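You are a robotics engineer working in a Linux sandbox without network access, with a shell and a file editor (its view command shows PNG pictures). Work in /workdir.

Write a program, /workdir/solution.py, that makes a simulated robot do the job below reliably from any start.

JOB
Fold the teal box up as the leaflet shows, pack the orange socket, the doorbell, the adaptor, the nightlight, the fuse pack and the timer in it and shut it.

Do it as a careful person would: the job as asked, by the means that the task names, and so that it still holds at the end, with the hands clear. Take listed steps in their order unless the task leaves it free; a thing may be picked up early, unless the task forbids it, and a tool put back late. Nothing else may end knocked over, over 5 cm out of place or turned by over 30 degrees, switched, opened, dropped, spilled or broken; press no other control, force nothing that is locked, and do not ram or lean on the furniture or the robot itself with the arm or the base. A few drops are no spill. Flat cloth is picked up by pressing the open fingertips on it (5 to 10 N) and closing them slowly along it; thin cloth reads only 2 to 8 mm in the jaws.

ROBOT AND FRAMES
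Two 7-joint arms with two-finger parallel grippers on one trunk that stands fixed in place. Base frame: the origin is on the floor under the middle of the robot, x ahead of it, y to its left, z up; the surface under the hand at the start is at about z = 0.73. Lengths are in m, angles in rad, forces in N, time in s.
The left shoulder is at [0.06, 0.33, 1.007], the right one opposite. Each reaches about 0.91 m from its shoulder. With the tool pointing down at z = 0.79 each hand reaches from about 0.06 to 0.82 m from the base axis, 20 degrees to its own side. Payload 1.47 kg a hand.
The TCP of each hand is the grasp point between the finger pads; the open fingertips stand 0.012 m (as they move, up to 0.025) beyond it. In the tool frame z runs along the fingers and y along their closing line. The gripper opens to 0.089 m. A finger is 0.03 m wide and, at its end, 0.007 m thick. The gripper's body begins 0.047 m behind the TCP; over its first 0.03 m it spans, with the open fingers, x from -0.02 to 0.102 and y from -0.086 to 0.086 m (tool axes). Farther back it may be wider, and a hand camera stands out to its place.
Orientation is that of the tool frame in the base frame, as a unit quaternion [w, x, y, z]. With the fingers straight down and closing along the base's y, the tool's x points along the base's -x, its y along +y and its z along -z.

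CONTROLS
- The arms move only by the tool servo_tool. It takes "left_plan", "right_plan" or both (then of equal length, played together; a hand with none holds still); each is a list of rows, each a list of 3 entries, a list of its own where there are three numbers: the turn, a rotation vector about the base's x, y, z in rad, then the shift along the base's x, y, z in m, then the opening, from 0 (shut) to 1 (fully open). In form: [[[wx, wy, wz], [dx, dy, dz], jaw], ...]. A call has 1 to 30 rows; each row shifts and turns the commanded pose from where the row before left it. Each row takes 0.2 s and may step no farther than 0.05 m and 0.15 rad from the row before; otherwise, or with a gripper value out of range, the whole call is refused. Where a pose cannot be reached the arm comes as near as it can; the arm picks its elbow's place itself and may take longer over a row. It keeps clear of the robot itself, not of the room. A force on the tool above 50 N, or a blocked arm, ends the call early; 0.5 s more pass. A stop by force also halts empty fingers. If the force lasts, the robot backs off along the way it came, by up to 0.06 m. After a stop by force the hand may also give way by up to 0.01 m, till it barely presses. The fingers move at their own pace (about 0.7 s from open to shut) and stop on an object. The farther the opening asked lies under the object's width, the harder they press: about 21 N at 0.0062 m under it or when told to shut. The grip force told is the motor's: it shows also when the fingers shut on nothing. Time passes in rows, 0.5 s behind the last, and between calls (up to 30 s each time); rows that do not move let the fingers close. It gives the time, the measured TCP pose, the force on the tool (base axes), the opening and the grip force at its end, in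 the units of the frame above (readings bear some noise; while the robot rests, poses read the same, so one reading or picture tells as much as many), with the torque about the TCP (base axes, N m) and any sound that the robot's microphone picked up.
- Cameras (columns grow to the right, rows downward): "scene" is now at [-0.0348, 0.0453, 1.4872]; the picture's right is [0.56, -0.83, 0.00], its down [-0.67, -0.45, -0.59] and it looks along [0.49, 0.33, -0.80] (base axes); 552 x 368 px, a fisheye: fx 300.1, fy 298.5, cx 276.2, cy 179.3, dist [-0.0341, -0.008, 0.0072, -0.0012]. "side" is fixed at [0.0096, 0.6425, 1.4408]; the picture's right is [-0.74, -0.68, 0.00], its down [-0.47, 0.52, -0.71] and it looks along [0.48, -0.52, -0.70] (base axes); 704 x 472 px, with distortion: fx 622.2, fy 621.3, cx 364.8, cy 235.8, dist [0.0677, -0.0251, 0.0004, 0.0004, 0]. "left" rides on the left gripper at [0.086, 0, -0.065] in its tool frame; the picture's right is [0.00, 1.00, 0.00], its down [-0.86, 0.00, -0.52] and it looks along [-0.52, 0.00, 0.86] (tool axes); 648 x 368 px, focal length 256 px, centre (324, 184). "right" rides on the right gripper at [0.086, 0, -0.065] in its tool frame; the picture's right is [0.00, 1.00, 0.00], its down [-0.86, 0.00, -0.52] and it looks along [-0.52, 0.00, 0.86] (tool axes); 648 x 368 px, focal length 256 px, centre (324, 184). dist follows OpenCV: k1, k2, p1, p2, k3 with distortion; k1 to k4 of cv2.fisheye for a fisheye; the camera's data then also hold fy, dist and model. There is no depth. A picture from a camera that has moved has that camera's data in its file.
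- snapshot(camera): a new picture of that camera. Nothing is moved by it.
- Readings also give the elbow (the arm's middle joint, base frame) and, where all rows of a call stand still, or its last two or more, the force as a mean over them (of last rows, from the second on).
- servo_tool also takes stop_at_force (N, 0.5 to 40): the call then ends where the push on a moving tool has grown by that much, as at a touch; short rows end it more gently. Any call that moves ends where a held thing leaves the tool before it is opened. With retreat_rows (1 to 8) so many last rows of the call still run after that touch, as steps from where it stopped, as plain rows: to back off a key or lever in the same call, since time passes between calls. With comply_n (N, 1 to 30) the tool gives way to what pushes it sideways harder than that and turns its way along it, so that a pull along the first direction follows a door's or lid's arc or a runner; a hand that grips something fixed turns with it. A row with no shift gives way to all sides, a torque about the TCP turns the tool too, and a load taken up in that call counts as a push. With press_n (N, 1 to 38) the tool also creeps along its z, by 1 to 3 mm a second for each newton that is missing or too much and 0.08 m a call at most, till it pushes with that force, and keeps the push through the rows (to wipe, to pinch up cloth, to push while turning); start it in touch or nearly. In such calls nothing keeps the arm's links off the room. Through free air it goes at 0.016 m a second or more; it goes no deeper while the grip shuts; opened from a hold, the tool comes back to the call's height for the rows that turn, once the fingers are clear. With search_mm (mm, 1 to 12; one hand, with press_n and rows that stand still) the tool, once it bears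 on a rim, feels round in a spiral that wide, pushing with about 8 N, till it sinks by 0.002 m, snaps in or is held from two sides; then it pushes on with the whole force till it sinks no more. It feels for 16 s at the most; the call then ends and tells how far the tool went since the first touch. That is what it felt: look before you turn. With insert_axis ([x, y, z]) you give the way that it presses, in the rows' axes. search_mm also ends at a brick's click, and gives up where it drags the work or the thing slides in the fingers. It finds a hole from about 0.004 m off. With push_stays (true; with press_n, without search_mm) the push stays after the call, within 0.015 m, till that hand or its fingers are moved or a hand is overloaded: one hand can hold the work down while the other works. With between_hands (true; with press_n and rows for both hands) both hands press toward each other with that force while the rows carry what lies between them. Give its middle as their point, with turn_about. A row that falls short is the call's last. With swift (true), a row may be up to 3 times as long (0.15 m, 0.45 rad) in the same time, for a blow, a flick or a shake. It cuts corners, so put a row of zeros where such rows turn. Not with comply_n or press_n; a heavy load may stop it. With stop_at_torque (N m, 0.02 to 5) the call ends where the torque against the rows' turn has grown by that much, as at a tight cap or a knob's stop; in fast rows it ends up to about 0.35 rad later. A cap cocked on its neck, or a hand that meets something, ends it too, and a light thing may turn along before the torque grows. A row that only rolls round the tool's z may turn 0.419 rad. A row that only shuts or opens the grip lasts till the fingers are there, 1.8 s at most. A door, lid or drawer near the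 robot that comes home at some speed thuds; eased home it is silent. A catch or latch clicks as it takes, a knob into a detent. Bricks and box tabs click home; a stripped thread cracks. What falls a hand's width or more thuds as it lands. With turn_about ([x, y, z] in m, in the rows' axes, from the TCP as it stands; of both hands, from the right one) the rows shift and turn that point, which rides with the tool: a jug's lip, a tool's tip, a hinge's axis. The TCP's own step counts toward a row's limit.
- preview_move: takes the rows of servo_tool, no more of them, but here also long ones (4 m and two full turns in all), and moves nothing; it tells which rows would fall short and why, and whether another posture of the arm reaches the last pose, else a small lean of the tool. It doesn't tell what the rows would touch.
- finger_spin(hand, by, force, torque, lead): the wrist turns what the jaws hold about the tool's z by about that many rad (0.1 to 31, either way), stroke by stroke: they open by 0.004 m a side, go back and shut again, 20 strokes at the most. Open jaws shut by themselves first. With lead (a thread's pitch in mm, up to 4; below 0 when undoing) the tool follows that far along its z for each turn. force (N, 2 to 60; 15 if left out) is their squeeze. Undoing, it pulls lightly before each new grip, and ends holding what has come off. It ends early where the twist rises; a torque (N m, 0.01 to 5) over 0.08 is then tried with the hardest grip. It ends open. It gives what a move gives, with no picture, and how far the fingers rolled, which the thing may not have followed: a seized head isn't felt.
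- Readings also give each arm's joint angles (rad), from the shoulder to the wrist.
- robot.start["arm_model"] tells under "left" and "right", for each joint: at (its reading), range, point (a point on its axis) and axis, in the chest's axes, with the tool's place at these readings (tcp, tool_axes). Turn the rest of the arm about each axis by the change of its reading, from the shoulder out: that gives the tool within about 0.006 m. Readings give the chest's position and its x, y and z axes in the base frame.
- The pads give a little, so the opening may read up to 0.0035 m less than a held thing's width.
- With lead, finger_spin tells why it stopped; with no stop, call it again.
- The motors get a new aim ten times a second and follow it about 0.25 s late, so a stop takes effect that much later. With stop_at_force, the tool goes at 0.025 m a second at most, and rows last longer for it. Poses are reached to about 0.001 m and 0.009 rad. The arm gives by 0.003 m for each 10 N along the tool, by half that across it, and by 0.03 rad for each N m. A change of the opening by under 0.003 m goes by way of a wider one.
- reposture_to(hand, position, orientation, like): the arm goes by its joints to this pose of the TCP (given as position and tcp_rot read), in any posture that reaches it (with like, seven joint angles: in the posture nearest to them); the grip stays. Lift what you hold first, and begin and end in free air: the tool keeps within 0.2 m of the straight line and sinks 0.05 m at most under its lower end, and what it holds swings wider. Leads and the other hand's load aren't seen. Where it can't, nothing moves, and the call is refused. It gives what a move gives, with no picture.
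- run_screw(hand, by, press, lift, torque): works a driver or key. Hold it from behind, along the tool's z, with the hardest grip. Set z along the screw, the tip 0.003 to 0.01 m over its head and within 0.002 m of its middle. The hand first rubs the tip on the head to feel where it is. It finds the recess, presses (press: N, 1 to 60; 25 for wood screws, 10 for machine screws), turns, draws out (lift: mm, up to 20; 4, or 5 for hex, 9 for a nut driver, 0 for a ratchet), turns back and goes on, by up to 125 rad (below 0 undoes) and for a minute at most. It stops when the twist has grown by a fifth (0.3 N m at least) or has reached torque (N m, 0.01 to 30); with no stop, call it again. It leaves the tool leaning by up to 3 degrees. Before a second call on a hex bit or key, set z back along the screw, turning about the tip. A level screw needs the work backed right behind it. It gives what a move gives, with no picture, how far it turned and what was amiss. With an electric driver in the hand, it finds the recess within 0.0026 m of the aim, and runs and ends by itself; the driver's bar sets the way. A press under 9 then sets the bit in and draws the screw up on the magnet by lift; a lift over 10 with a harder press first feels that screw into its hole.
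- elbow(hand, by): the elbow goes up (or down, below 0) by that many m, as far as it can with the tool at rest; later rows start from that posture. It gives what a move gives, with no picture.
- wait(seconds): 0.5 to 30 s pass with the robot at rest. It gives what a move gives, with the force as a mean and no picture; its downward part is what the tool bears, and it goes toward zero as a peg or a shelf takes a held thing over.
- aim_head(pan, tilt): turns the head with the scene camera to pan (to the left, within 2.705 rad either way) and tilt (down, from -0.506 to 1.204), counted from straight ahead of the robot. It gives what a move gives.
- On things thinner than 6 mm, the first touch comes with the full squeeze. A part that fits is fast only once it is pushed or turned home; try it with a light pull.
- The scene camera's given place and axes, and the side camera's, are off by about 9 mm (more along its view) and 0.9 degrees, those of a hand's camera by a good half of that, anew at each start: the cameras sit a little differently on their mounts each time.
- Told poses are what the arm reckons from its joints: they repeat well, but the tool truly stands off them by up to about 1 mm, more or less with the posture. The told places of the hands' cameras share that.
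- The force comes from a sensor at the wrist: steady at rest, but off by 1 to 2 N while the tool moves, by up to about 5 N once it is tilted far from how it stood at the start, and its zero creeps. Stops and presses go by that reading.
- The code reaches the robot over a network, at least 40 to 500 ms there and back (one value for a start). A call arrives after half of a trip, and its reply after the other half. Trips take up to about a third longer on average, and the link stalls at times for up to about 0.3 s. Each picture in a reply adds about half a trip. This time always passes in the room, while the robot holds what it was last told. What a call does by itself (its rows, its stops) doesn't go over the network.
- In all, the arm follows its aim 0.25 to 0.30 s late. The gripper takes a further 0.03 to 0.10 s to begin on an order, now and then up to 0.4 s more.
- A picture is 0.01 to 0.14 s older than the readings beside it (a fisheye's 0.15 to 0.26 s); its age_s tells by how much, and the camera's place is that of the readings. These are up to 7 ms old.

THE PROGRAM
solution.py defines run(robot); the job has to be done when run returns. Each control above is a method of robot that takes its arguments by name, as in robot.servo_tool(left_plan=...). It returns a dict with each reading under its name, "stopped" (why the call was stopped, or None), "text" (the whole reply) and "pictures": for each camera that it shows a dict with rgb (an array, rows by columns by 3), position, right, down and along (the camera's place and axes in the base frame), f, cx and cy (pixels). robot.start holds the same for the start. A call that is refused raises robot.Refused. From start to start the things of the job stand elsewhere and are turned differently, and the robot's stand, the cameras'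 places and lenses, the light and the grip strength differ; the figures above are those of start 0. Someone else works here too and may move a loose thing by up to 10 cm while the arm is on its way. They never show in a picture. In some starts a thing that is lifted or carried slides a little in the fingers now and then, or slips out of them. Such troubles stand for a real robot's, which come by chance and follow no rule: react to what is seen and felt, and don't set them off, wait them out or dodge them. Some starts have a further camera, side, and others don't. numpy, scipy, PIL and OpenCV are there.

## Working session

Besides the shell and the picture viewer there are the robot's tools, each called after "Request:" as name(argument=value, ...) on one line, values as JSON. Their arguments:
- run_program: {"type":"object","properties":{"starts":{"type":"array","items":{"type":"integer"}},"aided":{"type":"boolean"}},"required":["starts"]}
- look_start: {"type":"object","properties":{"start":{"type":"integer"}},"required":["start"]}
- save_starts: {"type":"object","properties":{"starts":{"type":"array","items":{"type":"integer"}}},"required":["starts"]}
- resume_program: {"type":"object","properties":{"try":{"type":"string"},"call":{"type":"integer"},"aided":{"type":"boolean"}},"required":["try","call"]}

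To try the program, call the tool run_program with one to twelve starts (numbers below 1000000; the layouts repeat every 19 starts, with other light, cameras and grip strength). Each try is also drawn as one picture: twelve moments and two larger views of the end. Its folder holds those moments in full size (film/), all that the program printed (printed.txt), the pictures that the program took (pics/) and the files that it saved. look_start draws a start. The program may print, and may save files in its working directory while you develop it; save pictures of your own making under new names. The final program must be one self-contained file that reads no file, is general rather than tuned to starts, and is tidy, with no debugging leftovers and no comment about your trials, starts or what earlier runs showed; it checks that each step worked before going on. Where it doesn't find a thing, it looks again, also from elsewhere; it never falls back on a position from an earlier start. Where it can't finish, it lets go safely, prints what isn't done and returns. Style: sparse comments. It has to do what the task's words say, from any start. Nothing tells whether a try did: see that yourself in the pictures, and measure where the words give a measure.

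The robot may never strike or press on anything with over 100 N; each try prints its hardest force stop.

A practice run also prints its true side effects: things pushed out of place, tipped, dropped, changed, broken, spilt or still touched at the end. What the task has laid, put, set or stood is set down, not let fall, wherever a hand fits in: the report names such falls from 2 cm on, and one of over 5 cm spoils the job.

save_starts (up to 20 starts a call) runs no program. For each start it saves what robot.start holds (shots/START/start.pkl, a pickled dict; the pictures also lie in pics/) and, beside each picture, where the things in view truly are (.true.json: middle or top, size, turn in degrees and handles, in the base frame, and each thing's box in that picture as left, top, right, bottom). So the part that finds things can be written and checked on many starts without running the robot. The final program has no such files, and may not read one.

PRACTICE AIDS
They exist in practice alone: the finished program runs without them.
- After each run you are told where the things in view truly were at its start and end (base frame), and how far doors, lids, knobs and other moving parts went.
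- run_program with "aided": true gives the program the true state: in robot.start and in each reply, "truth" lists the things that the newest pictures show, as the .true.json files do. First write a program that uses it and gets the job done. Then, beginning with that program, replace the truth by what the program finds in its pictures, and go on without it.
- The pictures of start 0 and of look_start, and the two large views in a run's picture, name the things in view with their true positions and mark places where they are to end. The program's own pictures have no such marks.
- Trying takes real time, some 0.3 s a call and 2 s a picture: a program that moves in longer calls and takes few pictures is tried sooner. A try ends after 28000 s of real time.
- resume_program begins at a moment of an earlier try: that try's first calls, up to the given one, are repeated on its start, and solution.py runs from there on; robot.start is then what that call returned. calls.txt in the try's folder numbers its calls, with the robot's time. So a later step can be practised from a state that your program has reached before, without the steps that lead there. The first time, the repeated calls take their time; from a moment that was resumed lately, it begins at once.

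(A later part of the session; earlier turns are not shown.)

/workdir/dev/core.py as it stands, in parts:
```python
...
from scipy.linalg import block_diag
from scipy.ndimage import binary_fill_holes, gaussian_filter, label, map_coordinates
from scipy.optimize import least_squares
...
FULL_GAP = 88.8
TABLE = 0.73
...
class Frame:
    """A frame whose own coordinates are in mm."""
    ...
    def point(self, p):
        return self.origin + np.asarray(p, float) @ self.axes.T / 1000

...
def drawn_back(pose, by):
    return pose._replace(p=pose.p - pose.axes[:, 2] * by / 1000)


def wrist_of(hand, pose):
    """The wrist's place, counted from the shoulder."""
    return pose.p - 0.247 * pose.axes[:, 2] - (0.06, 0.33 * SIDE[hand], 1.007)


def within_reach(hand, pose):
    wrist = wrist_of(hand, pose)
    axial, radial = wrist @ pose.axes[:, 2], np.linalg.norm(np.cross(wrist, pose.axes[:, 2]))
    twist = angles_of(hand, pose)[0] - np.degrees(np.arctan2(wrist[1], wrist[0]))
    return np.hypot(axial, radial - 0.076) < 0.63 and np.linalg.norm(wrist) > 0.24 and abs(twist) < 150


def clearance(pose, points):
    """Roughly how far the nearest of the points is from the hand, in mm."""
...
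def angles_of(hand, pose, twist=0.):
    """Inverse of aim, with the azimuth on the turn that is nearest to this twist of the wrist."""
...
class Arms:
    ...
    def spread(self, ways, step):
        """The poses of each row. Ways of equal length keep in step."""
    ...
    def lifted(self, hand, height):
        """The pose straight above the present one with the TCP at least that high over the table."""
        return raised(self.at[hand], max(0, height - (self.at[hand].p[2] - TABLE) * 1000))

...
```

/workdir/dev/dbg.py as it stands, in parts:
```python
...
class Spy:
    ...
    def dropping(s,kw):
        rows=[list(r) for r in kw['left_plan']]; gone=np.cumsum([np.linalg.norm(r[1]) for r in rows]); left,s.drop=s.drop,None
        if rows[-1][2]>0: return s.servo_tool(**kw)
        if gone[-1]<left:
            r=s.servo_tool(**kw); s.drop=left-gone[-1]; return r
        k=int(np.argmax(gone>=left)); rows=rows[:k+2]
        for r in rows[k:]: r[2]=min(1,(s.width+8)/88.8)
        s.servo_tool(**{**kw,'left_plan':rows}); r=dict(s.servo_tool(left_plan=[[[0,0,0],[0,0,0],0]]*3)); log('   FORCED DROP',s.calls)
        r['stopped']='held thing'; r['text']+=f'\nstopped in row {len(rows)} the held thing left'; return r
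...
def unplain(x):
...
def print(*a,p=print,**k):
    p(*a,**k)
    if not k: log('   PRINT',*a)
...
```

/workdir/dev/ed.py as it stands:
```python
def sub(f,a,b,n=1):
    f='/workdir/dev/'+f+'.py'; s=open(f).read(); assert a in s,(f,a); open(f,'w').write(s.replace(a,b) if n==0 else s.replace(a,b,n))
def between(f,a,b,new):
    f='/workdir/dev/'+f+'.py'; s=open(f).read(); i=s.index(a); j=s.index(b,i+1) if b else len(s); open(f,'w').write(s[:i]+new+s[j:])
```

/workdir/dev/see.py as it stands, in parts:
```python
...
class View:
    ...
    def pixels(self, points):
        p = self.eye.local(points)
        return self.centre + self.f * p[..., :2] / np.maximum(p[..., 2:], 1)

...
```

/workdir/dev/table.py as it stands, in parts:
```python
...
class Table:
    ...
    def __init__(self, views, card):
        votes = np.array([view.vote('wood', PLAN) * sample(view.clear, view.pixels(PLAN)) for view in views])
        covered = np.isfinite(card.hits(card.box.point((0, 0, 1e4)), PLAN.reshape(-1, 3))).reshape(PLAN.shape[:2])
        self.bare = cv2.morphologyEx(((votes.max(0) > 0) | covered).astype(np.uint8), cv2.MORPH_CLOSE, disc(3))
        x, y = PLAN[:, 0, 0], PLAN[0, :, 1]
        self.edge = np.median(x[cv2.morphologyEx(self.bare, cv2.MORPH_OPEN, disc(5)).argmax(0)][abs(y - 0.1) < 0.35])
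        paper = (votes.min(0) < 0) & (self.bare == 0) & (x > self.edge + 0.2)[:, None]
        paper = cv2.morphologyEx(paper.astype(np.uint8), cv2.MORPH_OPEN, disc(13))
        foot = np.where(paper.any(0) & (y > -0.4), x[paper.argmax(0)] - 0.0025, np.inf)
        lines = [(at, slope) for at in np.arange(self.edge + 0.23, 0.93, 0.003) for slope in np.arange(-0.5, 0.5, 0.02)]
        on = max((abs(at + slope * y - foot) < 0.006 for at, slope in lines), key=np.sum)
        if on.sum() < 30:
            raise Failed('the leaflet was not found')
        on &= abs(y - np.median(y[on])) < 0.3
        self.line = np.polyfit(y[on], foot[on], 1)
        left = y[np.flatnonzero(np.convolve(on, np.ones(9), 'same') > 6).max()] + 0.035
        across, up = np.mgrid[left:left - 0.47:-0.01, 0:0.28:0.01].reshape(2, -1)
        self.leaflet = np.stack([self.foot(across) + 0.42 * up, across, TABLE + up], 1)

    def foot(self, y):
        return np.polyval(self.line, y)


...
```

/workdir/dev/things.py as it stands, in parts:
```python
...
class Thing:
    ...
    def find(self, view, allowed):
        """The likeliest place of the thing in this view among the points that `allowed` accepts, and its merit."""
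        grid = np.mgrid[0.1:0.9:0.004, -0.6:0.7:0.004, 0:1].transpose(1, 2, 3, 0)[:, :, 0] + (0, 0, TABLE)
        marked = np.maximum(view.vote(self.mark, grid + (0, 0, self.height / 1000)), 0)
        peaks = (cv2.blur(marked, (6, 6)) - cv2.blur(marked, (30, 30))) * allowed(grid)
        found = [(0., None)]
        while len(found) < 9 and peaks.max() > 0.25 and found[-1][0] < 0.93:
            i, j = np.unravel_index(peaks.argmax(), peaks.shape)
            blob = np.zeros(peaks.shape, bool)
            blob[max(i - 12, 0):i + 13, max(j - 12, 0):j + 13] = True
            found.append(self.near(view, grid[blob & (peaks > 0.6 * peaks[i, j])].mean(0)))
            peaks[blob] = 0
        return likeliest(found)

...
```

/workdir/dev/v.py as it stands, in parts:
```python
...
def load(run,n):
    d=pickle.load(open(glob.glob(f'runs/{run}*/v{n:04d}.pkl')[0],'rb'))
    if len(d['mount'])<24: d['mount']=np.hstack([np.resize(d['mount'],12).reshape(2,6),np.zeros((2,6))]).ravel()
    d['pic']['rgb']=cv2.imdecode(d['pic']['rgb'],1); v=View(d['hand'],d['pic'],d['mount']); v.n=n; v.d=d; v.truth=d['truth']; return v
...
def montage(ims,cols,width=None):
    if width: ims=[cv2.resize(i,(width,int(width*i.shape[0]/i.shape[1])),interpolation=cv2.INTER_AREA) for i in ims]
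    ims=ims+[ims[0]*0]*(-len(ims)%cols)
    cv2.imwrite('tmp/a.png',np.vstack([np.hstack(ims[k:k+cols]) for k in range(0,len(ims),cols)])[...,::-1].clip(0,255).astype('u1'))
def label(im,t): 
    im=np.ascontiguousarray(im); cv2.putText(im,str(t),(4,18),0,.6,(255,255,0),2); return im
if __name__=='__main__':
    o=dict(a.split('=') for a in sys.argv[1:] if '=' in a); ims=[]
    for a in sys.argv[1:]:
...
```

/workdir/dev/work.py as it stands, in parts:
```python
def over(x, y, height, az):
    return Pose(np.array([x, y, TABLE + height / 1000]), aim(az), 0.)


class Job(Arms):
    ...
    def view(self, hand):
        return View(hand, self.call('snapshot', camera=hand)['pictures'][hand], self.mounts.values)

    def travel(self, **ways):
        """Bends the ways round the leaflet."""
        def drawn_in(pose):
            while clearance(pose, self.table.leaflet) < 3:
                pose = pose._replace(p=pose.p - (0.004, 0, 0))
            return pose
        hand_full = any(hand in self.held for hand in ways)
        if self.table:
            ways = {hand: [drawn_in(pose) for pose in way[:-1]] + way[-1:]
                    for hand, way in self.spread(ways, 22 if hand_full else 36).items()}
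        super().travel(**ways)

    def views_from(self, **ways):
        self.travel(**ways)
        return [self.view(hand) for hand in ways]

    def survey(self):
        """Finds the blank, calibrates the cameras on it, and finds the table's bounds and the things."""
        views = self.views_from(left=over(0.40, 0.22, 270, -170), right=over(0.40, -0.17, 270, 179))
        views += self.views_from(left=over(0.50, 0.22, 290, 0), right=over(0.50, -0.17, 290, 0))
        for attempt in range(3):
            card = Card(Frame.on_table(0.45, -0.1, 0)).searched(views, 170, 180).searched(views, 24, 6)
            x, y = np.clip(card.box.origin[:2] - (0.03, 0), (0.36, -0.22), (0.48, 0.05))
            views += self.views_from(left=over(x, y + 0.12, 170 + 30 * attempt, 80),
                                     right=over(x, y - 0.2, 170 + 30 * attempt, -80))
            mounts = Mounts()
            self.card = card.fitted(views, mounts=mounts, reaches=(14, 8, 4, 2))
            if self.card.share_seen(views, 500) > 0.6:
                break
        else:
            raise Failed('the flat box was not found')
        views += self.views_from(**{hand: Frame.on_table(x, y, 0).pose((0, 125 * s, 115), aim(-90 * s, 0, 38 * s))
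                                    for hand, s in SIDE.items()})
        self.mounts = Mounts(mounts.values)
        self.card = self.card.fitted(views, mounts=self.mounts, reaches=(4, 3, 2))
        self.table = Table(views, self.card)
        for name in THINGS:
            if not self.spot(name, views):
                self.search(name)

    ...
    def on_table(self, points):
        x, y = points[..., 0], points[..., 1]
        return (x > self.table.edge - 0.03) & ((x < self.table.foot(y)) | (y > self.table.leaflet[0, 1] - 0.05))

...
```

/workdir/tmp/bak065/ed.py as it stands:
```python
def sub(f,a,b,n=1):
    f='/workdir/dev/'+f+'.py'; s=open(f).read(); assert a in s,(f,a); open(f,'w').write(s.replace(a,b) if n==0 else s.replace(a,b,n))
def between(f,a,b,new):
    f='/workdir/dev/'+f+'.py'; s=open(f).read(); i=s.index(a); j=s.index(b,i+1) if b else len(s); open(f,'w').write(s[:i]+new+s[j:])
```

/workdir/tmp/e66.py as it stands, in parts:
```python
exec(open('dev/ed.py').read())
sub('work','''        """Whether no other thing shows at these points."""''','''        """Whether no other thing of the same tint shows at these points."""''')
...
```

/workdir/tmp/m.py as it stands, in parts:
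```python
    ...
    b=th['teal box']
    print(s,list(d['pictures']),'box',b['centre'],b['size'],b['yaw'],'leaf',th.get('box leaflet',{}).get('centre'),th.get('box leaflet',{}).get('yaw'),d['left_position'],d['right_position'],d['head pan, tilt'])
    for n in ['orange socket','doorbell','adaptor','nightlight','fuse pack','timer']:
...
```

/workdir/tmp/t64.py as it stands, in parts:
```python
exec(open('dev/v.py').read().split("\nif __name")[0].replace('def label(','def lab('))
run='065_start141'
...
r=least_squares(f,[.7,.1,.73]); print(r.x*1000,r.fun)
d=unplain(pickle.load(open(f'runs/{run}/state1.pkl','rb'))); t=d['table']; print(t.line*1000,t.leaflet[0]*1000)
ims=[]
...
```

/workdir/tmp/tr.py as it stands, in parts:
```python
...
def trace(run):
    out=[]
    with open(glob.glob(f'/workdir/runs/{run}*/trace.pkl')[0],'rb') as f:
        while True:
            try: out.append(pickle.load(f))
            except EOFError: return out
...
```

View /workdir/runs/065_start141/film.png

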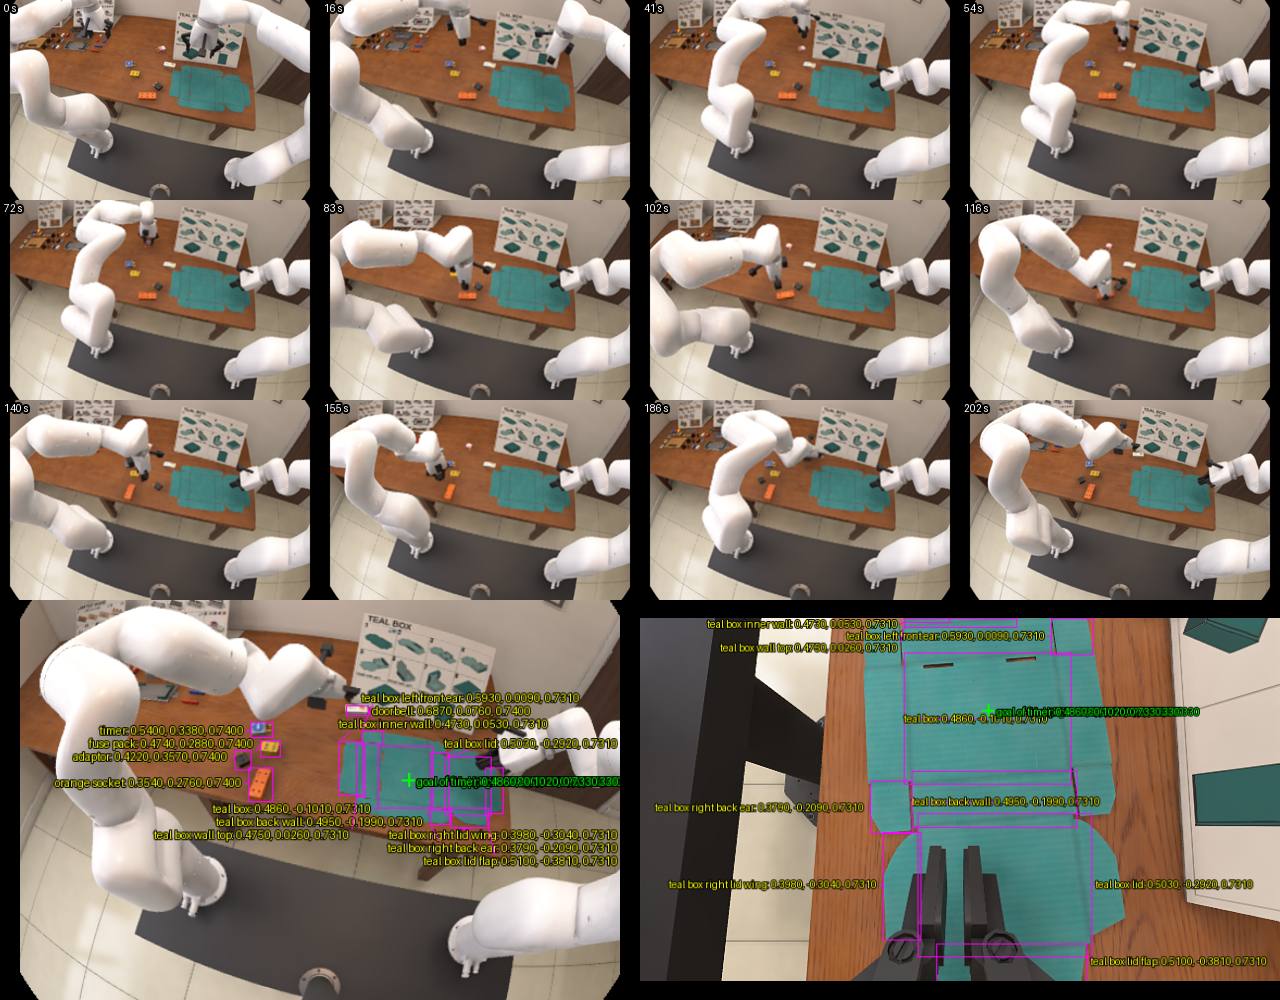

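```bash
cd /workdir && cat > tmp/t65.py <<'E'
exec(open('dev/v.py').read().split("\nif __name")[0].replace('def label(','def lab('))
run='065_start141'
d=unplain(pickle.load(open(f'runs/{run}/state1.pkl','rb'))); t=d['table']
ims=[]
for n in (16,17,19,26,33,46):
    try: v=load(run,n)
    except: continue
    im=v.d['pic']['rgb'].copy()
    for p in v.pixels(t.leaflet[(t.leaflet[:,2]<.735)|(t.leaflet[:,1]==t.leaflet[0,1])]): cv2.circle(im,tuple(p.round().astype(int)),1,(255,0,255),-1)
    ims.append(lab(im,n)); print(n,clearance(unplain(v.d['at'])['left'],t.leaflet),angles_of('left',unplain(v.d['at'])['left']))
montage(ims,2,648)
import pickle
f=open(f'runs/{run}/trace.pkl','rb')
while True:
    try: c,k,kw,r=pickle.load(f)
    except EOFError: break
    if c in (15,18): print(c,k,len(kw.get('left_plan',[])),r['left_position'],np.cumsum([x[1] for x in kw['left_plan']],0)*1000 if c==18 else '')
E
python3 tmp/t65.py
```

```text
16 134.29269888186434 [-90.    0.2  37.8]
17 134.29269888186434 [-90.    0.2  37.8]
19 -19.56349044756317 [-53.7  -0.2   0.1]
26 -16.119048701936528 [-53.    0.3   0. ]
33 -16.519382245158397 [-52.7  -0.    0. ]
46 59.409706676617944 [-0.  -0.1 -0.2]
15 servo_tool 13 [0.453, 0.0391, 0.8635] 
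18 servo_tool 14 [0.712, 0.1856, 0.8822] [[  0.    0.   16.5]
 [ 25.9  14.6  16.7]
 [ 51.9  29.3  16.9]
 [ 77.8  43.9  17.1]
 [103.7  58.6  17.3]
 [129.7  73.2  17.4]
 [155.6  87.8  17.6]
 [181.5 102.5  17.8]
 [191.5 117.1  18. ]
 [185.4 131.7  18.2]
 [222.4 139.1  18.3]
 [259.3 146.4  18.4]
 [259.3 146.4  18.4]
 [259.3 146.4  18.4]]
```

View /workdir/tmp/a.png

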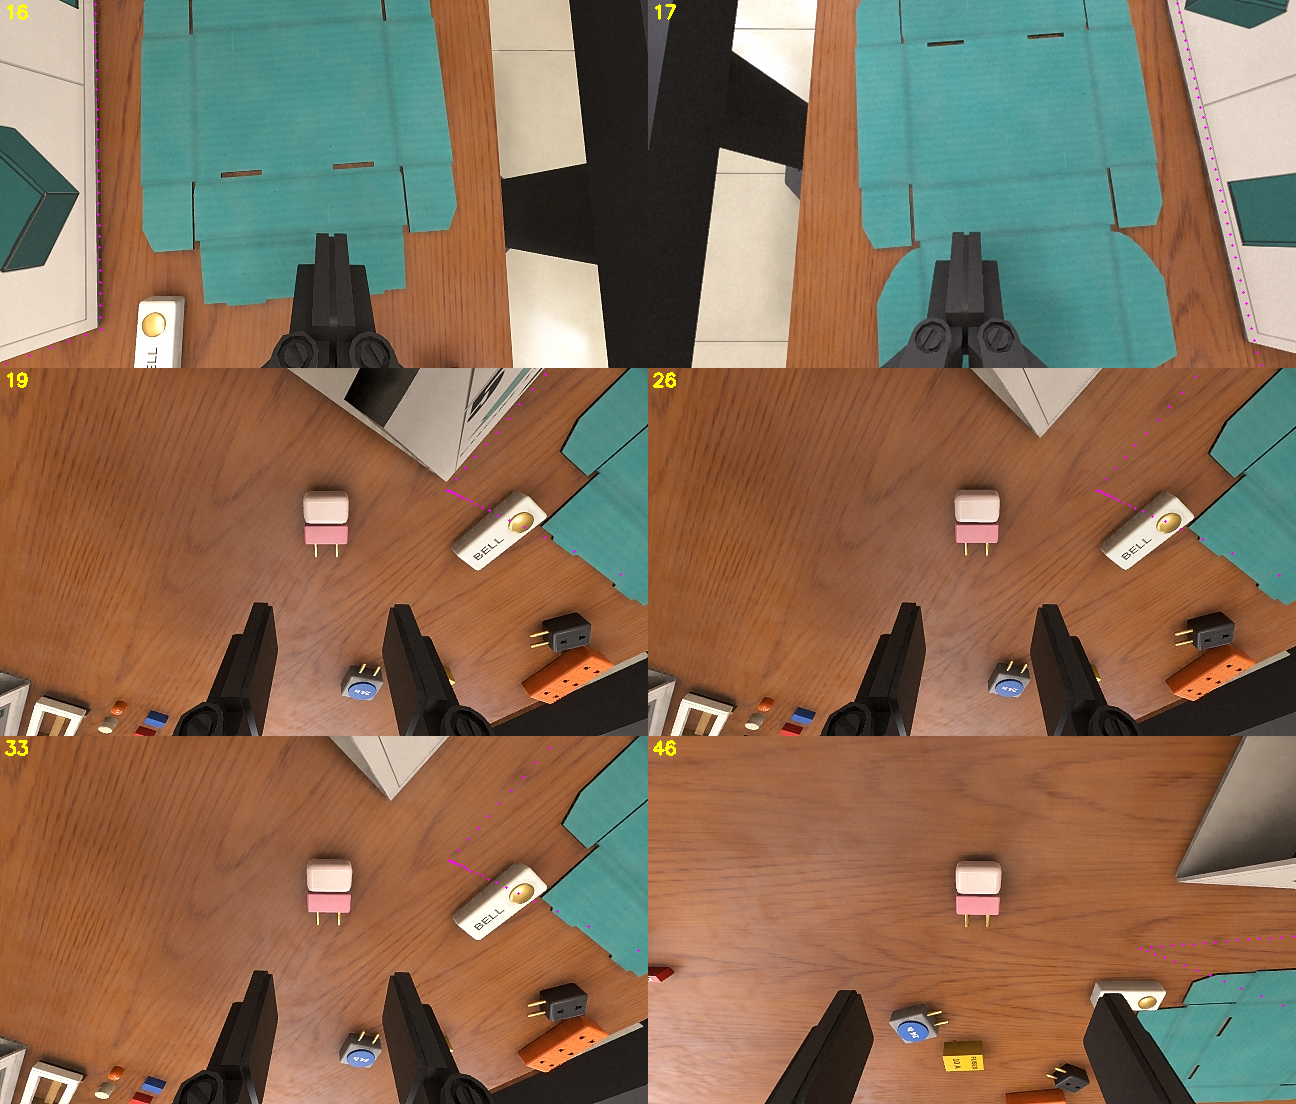

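```bash
cd /workdir && python3 - <<'E'
exec(open('dev/ed.py').read())
sub('table','''        across, up = np.mgrid[left:left - 0.47:-0.01, 0:0.28:0.01].reshape(2, -1)
        self.leaflet = np.stack([self.foot(across) + 0.42 * up, across, TABLE + up], 1)

    def foot(self, y):
        return np.polyval(self.line, y)
''','''        self.leaflet = Frame.on_table(self.foot(left), left, -np.degrees(np.arctan(self.line[0]))).point(TENT)

    def foot(self, y):
        return np.polyval(self.line, y)

    def clear(self, pose, approach=0):
        """Whether the hand stays off the leaflet in this pose and on so many mm of the way there."""
        return all(clearance(drawn_back(pose, back), self.leaflet) > 3 for back in range(0, approach + 1, 40))

    def setback(self, pose):
        """How far toward the robot the pose has to be moved to be off the leaflet."""
        return next(by for by in range(0, 1000, 4) if self.clear(drawn_in(pose, by)))
''')
sub('table','''(0, 0, TABLE)


class Table:''','''(0, 0, TABLE)

# The front leaf and the open left end of the leaflet, counted from its left foot.
TENT = np.array([(0.42 * z, -y, z) for y in range(0, 470, 10) for z in range(0, 280, 10)]
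                + [(x, 0, z) for z in range(0, 270, 10) for x in np.arange(0.42 * z + 10, 228 - 0.42 * z, 10)])


class Table:''')
sub('core','''def wrist_of(''','''def drawn_in(pose, by):
    return pose._replace(p=pose.p - (by / 1000, 0, 0))


def wrist_of(''')
between('work','    def travel(','    def survey(','''    def travel(self, **ways):
        """Bends the ways round the leaflet."""
        def bent(hand, way):
            setbacks = maximum_filter1d([0, *map(self.table.setback, way[:-1]), 0], 3)
            return [*map(drawn_in, [self.at[hand]] + way, setbacks), way[-1]]
        if self.table:
            step = 22 if any(hand in self.held for hand in ways) else 36
            ways = {hand: bent(hand, way) for hand, way in self.spread(ways, step).items()}
        super().travel(**ways)

    def views_from(self, **ways):
        self.travel(**ways)
        return [self.view(hand) for hand in ways]

    def view_over(self, x, y, height, az):
        """The left hand's view from about this place, or None if it can't get there."""
        pose = over(x, y, height, az)._replace(gap=FULL_GAP)
        pose = drawn_in(pose, self.table.setback(pose))
        return self.views_from(left=[self.lifted('left', min(height, 200)), pose]) if within_reach('left', pose) else []

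''')
sub('core','gaussian_filter, label, map_coordinates','gaussian_filter, label, map_coordinates, maximum_filter1d')
E
grep -n "views_from\|leaflet" dev/work.py dev/items.py dev/fold.py
```

```text
dev/work.py:23:        """Bends the ways round the leaflet."""
dev/work.py:32:    def views_from(self, **ways):
dev/work.py:40:        return self.views_from(left=[self.lifted('left', min(height, 200)), pose]) if within_reach('left', pose) else []
dev/work.py:44:        views = self.views_from(left=over(0.40, 0.22, 270, -170), right=over(0.40, -0.17, 270, 179))
dev/work.py:45:        views += self.views_from(left=over(0.50, 0.22, 290, 0), right=over(0.50, -0.17, 290, 0))
dev/work.py:49:            views += self.views_from(left=over(x, y + 0.12, 170 + 30 * attempt, 80),
dev/work.py:57:        views += self.views_from(**{hand: Frame.on_table(x, y, 0).pose((0, 125 * s, 115), aim(-90 * s, 0, 38 * s))
dev/work.py:107:        return (x > self.table.edge - 0.03) & ((x < self.table.foot(y)) | (y > self.table.leaflet[0, 1] - 0.05))
dev/work.py:171:            if self.spot(name, self.views_from(left=[self.lifted('left', height), over(x, y, height, az)])):
dev/work.py:187:                    views += self.views_from(left=pose)
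dev/items.py:29:    points = np.vstack([job.table.leaflet, *things, *walls])
dev/items.py:335:    views = job.views_from(left=job.lifted('left', 150)._replace(gap=FULL_GAP))
```

```bash
cd /workdir && wc -l dev/*.py && cat dev/work.py
```

```text
    14 dev/cam.py
   272 dev/core.py
   179 dev/dbg.py
    14 dev/e1.py
    11 dev/e2.py
     4 dev/ed.py
   422 dev/fold.py
    21 dev/ghost.py
   362 dev/items.py
    92 dev/lib0.py
   188 dev/lid.py
   139 dev/lid_old.py
    41 dev/main.py
   196 dev/s1.py
   302 dev/see.py
    23 dev/show.py
    50 dev/table.py
   151 dev/things.py
    21 dev/v.py
   254 dev/work.py
  2756 total


def over(x, y, height, az):
    return Pose(np.array([x, y, TABLE + height / 1000]), aim(az), 0.)


class Job(Arms):
    """The arms, and what is known of the cameras, the table, the box and the things."""

    def __init__(self, robot):
        super().__init__(robot)
        self.mounts, self.card, self.table, self.looks_left = Mounts(), None, None, 60
        self.things, self.places, self.fallen, self.packed = dict(THINGS), {}, set(), []

    @property
    def box(self):
        return self.card.box

    def view(self, hand):
        return View(hand, self.call('snapshot', camera=hand)['pictures'][hand], self.mounts.values)

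    def travel(self, **ways):
        """Bends the ways round the leaflet."""
        def bent(hand, way):
            setbacks = maximum_filter1d([0, *map(self.table.setback, way[:-1]), 0], 3)
            return [*map(drawn_in, [self.at[hand]] + way, setbacks), way[-1]]
        if self.table:
            step = 22 if any(hand in self.held for hand in ways) else 36
            ways = {hand: bent(hand, way) for hand, way in self.spread(ways, step).items()}
        super().travel(**ways)

    def views_from(self, **ways):
        self.travel(**ways)
        return [self.view(hand) for hand in ways]

    def view_over(self, x, y, height, az):
        """The left hand's view from about this place, or None if it can't get there."""
        pose = over(x, y, height, az)._replace(gap=FULL_GAP)
        pose = drawn_in(pose, self.table.setback(pose))
        return self.views_from(left=[self.lifted('left', min(height, 200)), pose]) if within_reach('left', pose) else []

    def survey(self):
        """Finds the blank, calibrates the cameras on it, and finds the table's bounds and the things."""
        views = self.views_from(left=over(0.40, 0.22, 270, -170), right=over(0.40, -0.17, 270, 179))
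        views += self.views_from(left=over(0.50, 0.22, 290, 0), right=over(0.50, -0.17, 290, 0))
        for attempt in range(3):
            card = Card(Frame.on_table(0.45, -0.1, 0)).searched(views, 170, 180).searched(views, 24, 6)
            x, y = np.clip(card.box.origin[:2] - (0.03, 0), (0.36, -0.22), (0.48, 0.05))
            views += self.views_from(left=over(x, y + 0.12, 170 + 30 * attempt, 80),
                                     right=over(x, y - 0.2, 170 + 30 * attempt, -80))
            mounts = Mounts()
            self.card = card.fitted(views, mounts=mounts, reaches=(14, 8, 4, 2))
            if self.card.share_seen(views, 500) > 0.6:
                break
        else:
            raise Failed('the flat box was not found')
        views += self.views_from(**{hand: Frame.on_table(x, y, 0).pose((0, 125 * s, 115), aim(-90 * s, 0, 38 * s))
                                    for hand, s in SIDE.items()})
        self.mounts = Mounts(mounts.values)
        self.card = self.card.fitted(views, mounts=self.mounts, reaches=(4, 3, 2))
        self.table = Table(views, self.card)
        for name in THINGS:
            if not self.spot(name, views):
                self.search(name)

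    def surveyed(self):
        return len(self.places) == len(THINGS)

    def in_tray(self, point, margin=0):
        u, v, _ = self.box.local(point)
        return self.card.angles['front'] > 45 and abs(u) < 90 + margin and abs(v) < 72 + margin

    def through_wall(self, points):
        u, v, _ = self.box.local(points).T
        return max(abs(u).max() - 90, v.max() - 66) > 2.5

    def way_to(self, pose, height):
        """A way for the left hand, at least that high. It enters and leaves the tray clear of the lid."""
        def gate(like, level):
            return like._replace(p=np.append(self.box.point((185, 20, 0))[:2], level.p[2]))
        inside = self.in_tray(self.at['left'].p)
        start = self.lifted('left', max(height, 100 * inside))
        if inside == self.in_tray(pose.p):
            return [start, pose]
        return [start, gate(start, start), pose] if inside else [start, gate(pose, start), gate(pose, pose), pose]

    def room_around(self, name, points):
        """How far each point is from the nearest of the other things, seen from above."""
        return np.min([self.things[other].beside(frame, points) for other, frame in self.places.items() if other != name], 0)

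    def sighting(self, name, thing, view, allowed):
        """A thing may lie on the card or on others; in the tray it is partly hidden by the walls."""
        merit, frame = thing.find(view, allowed)
        inside = frame and self.in_tray(frame.origin)
        if not (inside or frame and name in self.fallen):
            return merit, frame
        back, found = view.eye.origin - frame.point((0, 0, thing.height)), [(0., None)]
        for level in (CARD * inside, UPPER_LAYER):
            merit, place = thing.near(view, frame.origin + back / back[2] * level / 1000)
            if place and not (inside and self.through_wall(place.point(thing.rim))):
                borne = self.room_around(name, place.origin) < 5
                found.append((merit + 0.15 * inside - 0.15 * (borne != (level > CARD)), place))
        return likeliest(found)

    def on_table(self, points):
        x, y = points[..., 0], points[..., 1]
        return (x > self.table.edge - 0.03) & ((x < self.table.foot(y)) | (y > self.table.leaflet[0, 1] - 0.05))

    def unclaimed(self, name, view, points):
        """Whether no other thing of the same tint shows at these points."""
        eye, free = view.eye.origin, np.ones(points.shape[:-1], bool)
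        for other, frame in self.places.items():
            thing = self.things[other]
            for z in (0, 0.5, 1) if other != name and thing.tint == THINGS[name].tint else ():
                level = frame.origin[2] + z * thing.height / 1000
                met = eye + (points - eye) * (level - eye[2]) / (points[..., 2:] - eye[2])
                free &= thing.beside(frame, met) > 2
        return free

    def spot(self, name, views, close=False):
        """Looks for the thing in these views, if `close` only around its last place, and notes where it is."""
        def allowed(points):
            return self.on_table(points) & (not close or np.linalg.norm(points - last.origin, axis=-1) < 0.15)

        def alone(points):
            return allowed(points) & self.unclaimed(name, views[0], points)
        last, fallen, thing = self.places.get(name), name in self.fallen, THINGS[name]
        merit, frame = likeliest(self.sighting(name, thing, view, allowed) for view in views)
        if fallen and close and merit < 0.83:
            plain = self.sighting(name, thing.face_down(), views[0], alone)
            if plain[0] > merit and alone(plain[1].point([(0, 0, thing.height)])).all():
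                thing, (merit, frame) = thing.face_down(), plain
        if merit > 0.6 and last:
            stayed = np.linalg.norm(frame.origin - last.origin) < 0.008 and abs(cos(frame.yaw - last.yaw)) > cos(8)
            crowded = self.room_around(name, frame.point(thing.rim)).min() < 5
            merit += 0.2 if stayed and self.things[name].flat else 0.06 * crowded
        if merit < 0.83:
            return False
        self.things[name], self.places[name] = thing, frame
        return True

    def spot_toppled(self, name, views, seemed_flat):
        """Finds where the thing's tint shows from all sides, and fits the thing there in any pose."""
        thing, corner = THINGS[name], Frame.on_table(*self.places[name].origin[:2] - 0.16, 0).sub((0, 0, -4))
        grid = corner.point(np.moveaxis(np.mgrid[:81, :81, :27], 0, -1) * 4)
        votes = np.array([view.silhouette(thing.tint, grid) * self.unclaimed(name, view, grid)
                          * (self.card.hits(view.eye.origin, grid.reshape(-1, 3)) > 1).reshape(grid.shape[:-1])
                          for view in views])
        mass = gaussian_filter((votes.min(0) > -0.5) * votes.sum(0) ** 2 * self.on_table(grid), 3)
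        seed = np.unravel_index(mass.argmax(), mass.shape)
        cell, axes, share = thing.posed(votes, unit(np.array([view.eye.origin for view in views]) - grid[seed]), seed)
        if share > 0.05 and not (seemed_flat and abs(axes[2, 2]) > 0.8):
            self.things[name], self.places[name] = thing.upright_block(corner.point(cell * 4), axes)
        return seemed_flat or share > 0.05

    def neighbours(self, name):
        """The thing itself and the loose things close to it, with their distances."""
        apart = {other: np.linalg.norm(frame.origin - self.places[name].origin) for other, frame in self.places.items()}
        return {other: distance for other, distance in apart.items() if distance < 0.085 and other not in self.packed}

    def spot_close(self, name, view):
        """Looks around the thing's last place; what lies beside it may have moved too."""
        for other in self.neighbours(name):
            if other != name:
                self.spot(other, [view])
        return self.spot(name, [view], close=True)

    def search(self, name):
        for x, y, height, az in ((0.45, 0.3, 220, -140), (0.45, 0.1, 250, -170), (0.5, 0.3, 250, 0), (0.45, 0.4, 200, 80),
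                                 (0.42, 0.1, 250, -90), (0.6, 0.35, 320, 0), (0.56, 0.1, 320, -60), (0.38, 0.05, 220, 80)):
            if self.spot(name, self.views_from(left=[self.lifted('left', height), over(x, y, height, az)])):
                return
        raise Failed(f'the {name} was not found')

    def look_again(self, name):
        """Looks down on the thing's last place, if it has fallen from several sides, and then everywhere."""
        fallen, views, seen = name in self.fallen, [], []
        self.looks_left -= 1
        if self.looks_left < 0:
            raise Failed(f'the {name} is lost time and again')
        self.move(left=self.lifted('left', 100), step=15, rest=0)
        for height in (150, 175)[:1 + fallen]:
            last, az = self.places[name].origin[:2], angles_of('left', self.at['left'])[0]
            for turned in (0, 80, 160)[:1 + 2 * fallen]:
                pose = over(*last, height, az - np.copysign(turned, az + 20))._replace(gap=FULL_GAP)
                if within_reach('left', pose):
                    views += self.views_from(left=pose)
                    seen.append(self.spot_close(name, views[-1]))
            if len(seen) > fallen and all(seen):
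                return
            if len(views) > 1 and self.spot_toppled(name, views, any(seen)):
                if height > 150 or np.linalg.norm(self.places[name].origin[:2] - last) < 0.06:
                    return
        self.search(name)

    def settle(self, card):
        self.places.update({name: self.places[name].carried(self.box, card.box) for name in self.packed})
        self.card = card

    def measure(self, scans, loose=(), states=(), views=None):
        """Fits the box to pictures from both hands, as it last was and in each of the `states`, and keeps the best.
        `scans` gives the angles that some panels may stand at; the `loose` ones may have moved a little."""
        def best(cards):
            return max(cards, key=lambda card: card.merit(views))
        views = views or [self.view(hand) for hand in HANDS]
        guesses, fits = [self.card.bent(state) for state in states] + [self.card], []
        for span, swing in ((0, 0), (24, 6), (120, 60)):
            found = [card.searched(views, span, swing).searched(views, 16, 4) if span else card for card in guesses]
            box = best(card.fitted(views, reaches=(10, 5)) for card in found).box
            fits.append(best(Card(box, card.angles).refined(views, scans, loose) for card in guesses))
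            if fits[-1].share_seen(views) > 0.6:
                break
        card = best(fits)
        if card.angles['back'] and card.share_seen(views) < 0.8:
            card = best([card, card.lid_searched(views).refined(views, scans, loose)])
        if card.share_seen(views) < 0.45:
            raise Failed('the box was lost from sight')
        bent = [name for name in PANELS if card.angles[name] and name not in ('top', 'inner')]
        self.settle(card.fitted(views, bent, self.mounts if card.share_seen(views) > 0.6 else None, (3, 2)))
        return self.card.angles

    def look(self, poses, scans, loose=(), states=()):
        """Takes the hands up and apart to these poses, and measures the box from there, or else from higher up."""
        def measured_from(up):
            ways = {}
            for hand, pose in poses.items():
                above, pose = self.lifted(hand, 130), raised(pose, up)
                ways[hand] = [above, above._replace(p=np.append(pose.p[:2], max(pose.p[2], above.p[2]))), pose]
            self.travel(**ways)
            return self.measure(scans, loose, states)
        for up in (0, 60):
            with suppress(Failed):
                return measured_from(up)
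        return measured_from(120)

    def put_back(self, hand):
        """Lets go of what the hand holds where it was taken."""
        taken = self.held[hand]
        pose, is_card = taken._replace(gap=0.), taken.gap < 15
        if not is_card:
            self.travel(left=self.way_to(raised(pose, 65), 70))
        self.move(**{hand: pose}, stop_at_force=8 if is_card else 5)
        self.jaws(**{hand: taken.gap + 6})

    def let_go(self):
        """Sets down what is held, and takes the hands up."""
        for hand in HANDS[::-1]:
            with suppress(Failed):
                if hand in self.held:
                    self.put_back(hand)
            with suppress(Failed):
                self.jaws(**{hand: min(self.gap(hand) + 8, FULL_GAP)})
                self.move(**{hand: drawn_back(self.at[hand], 45)}, step=10)
                self.move(**{hand: self.lifted(hand, 180)}, step=20)
```

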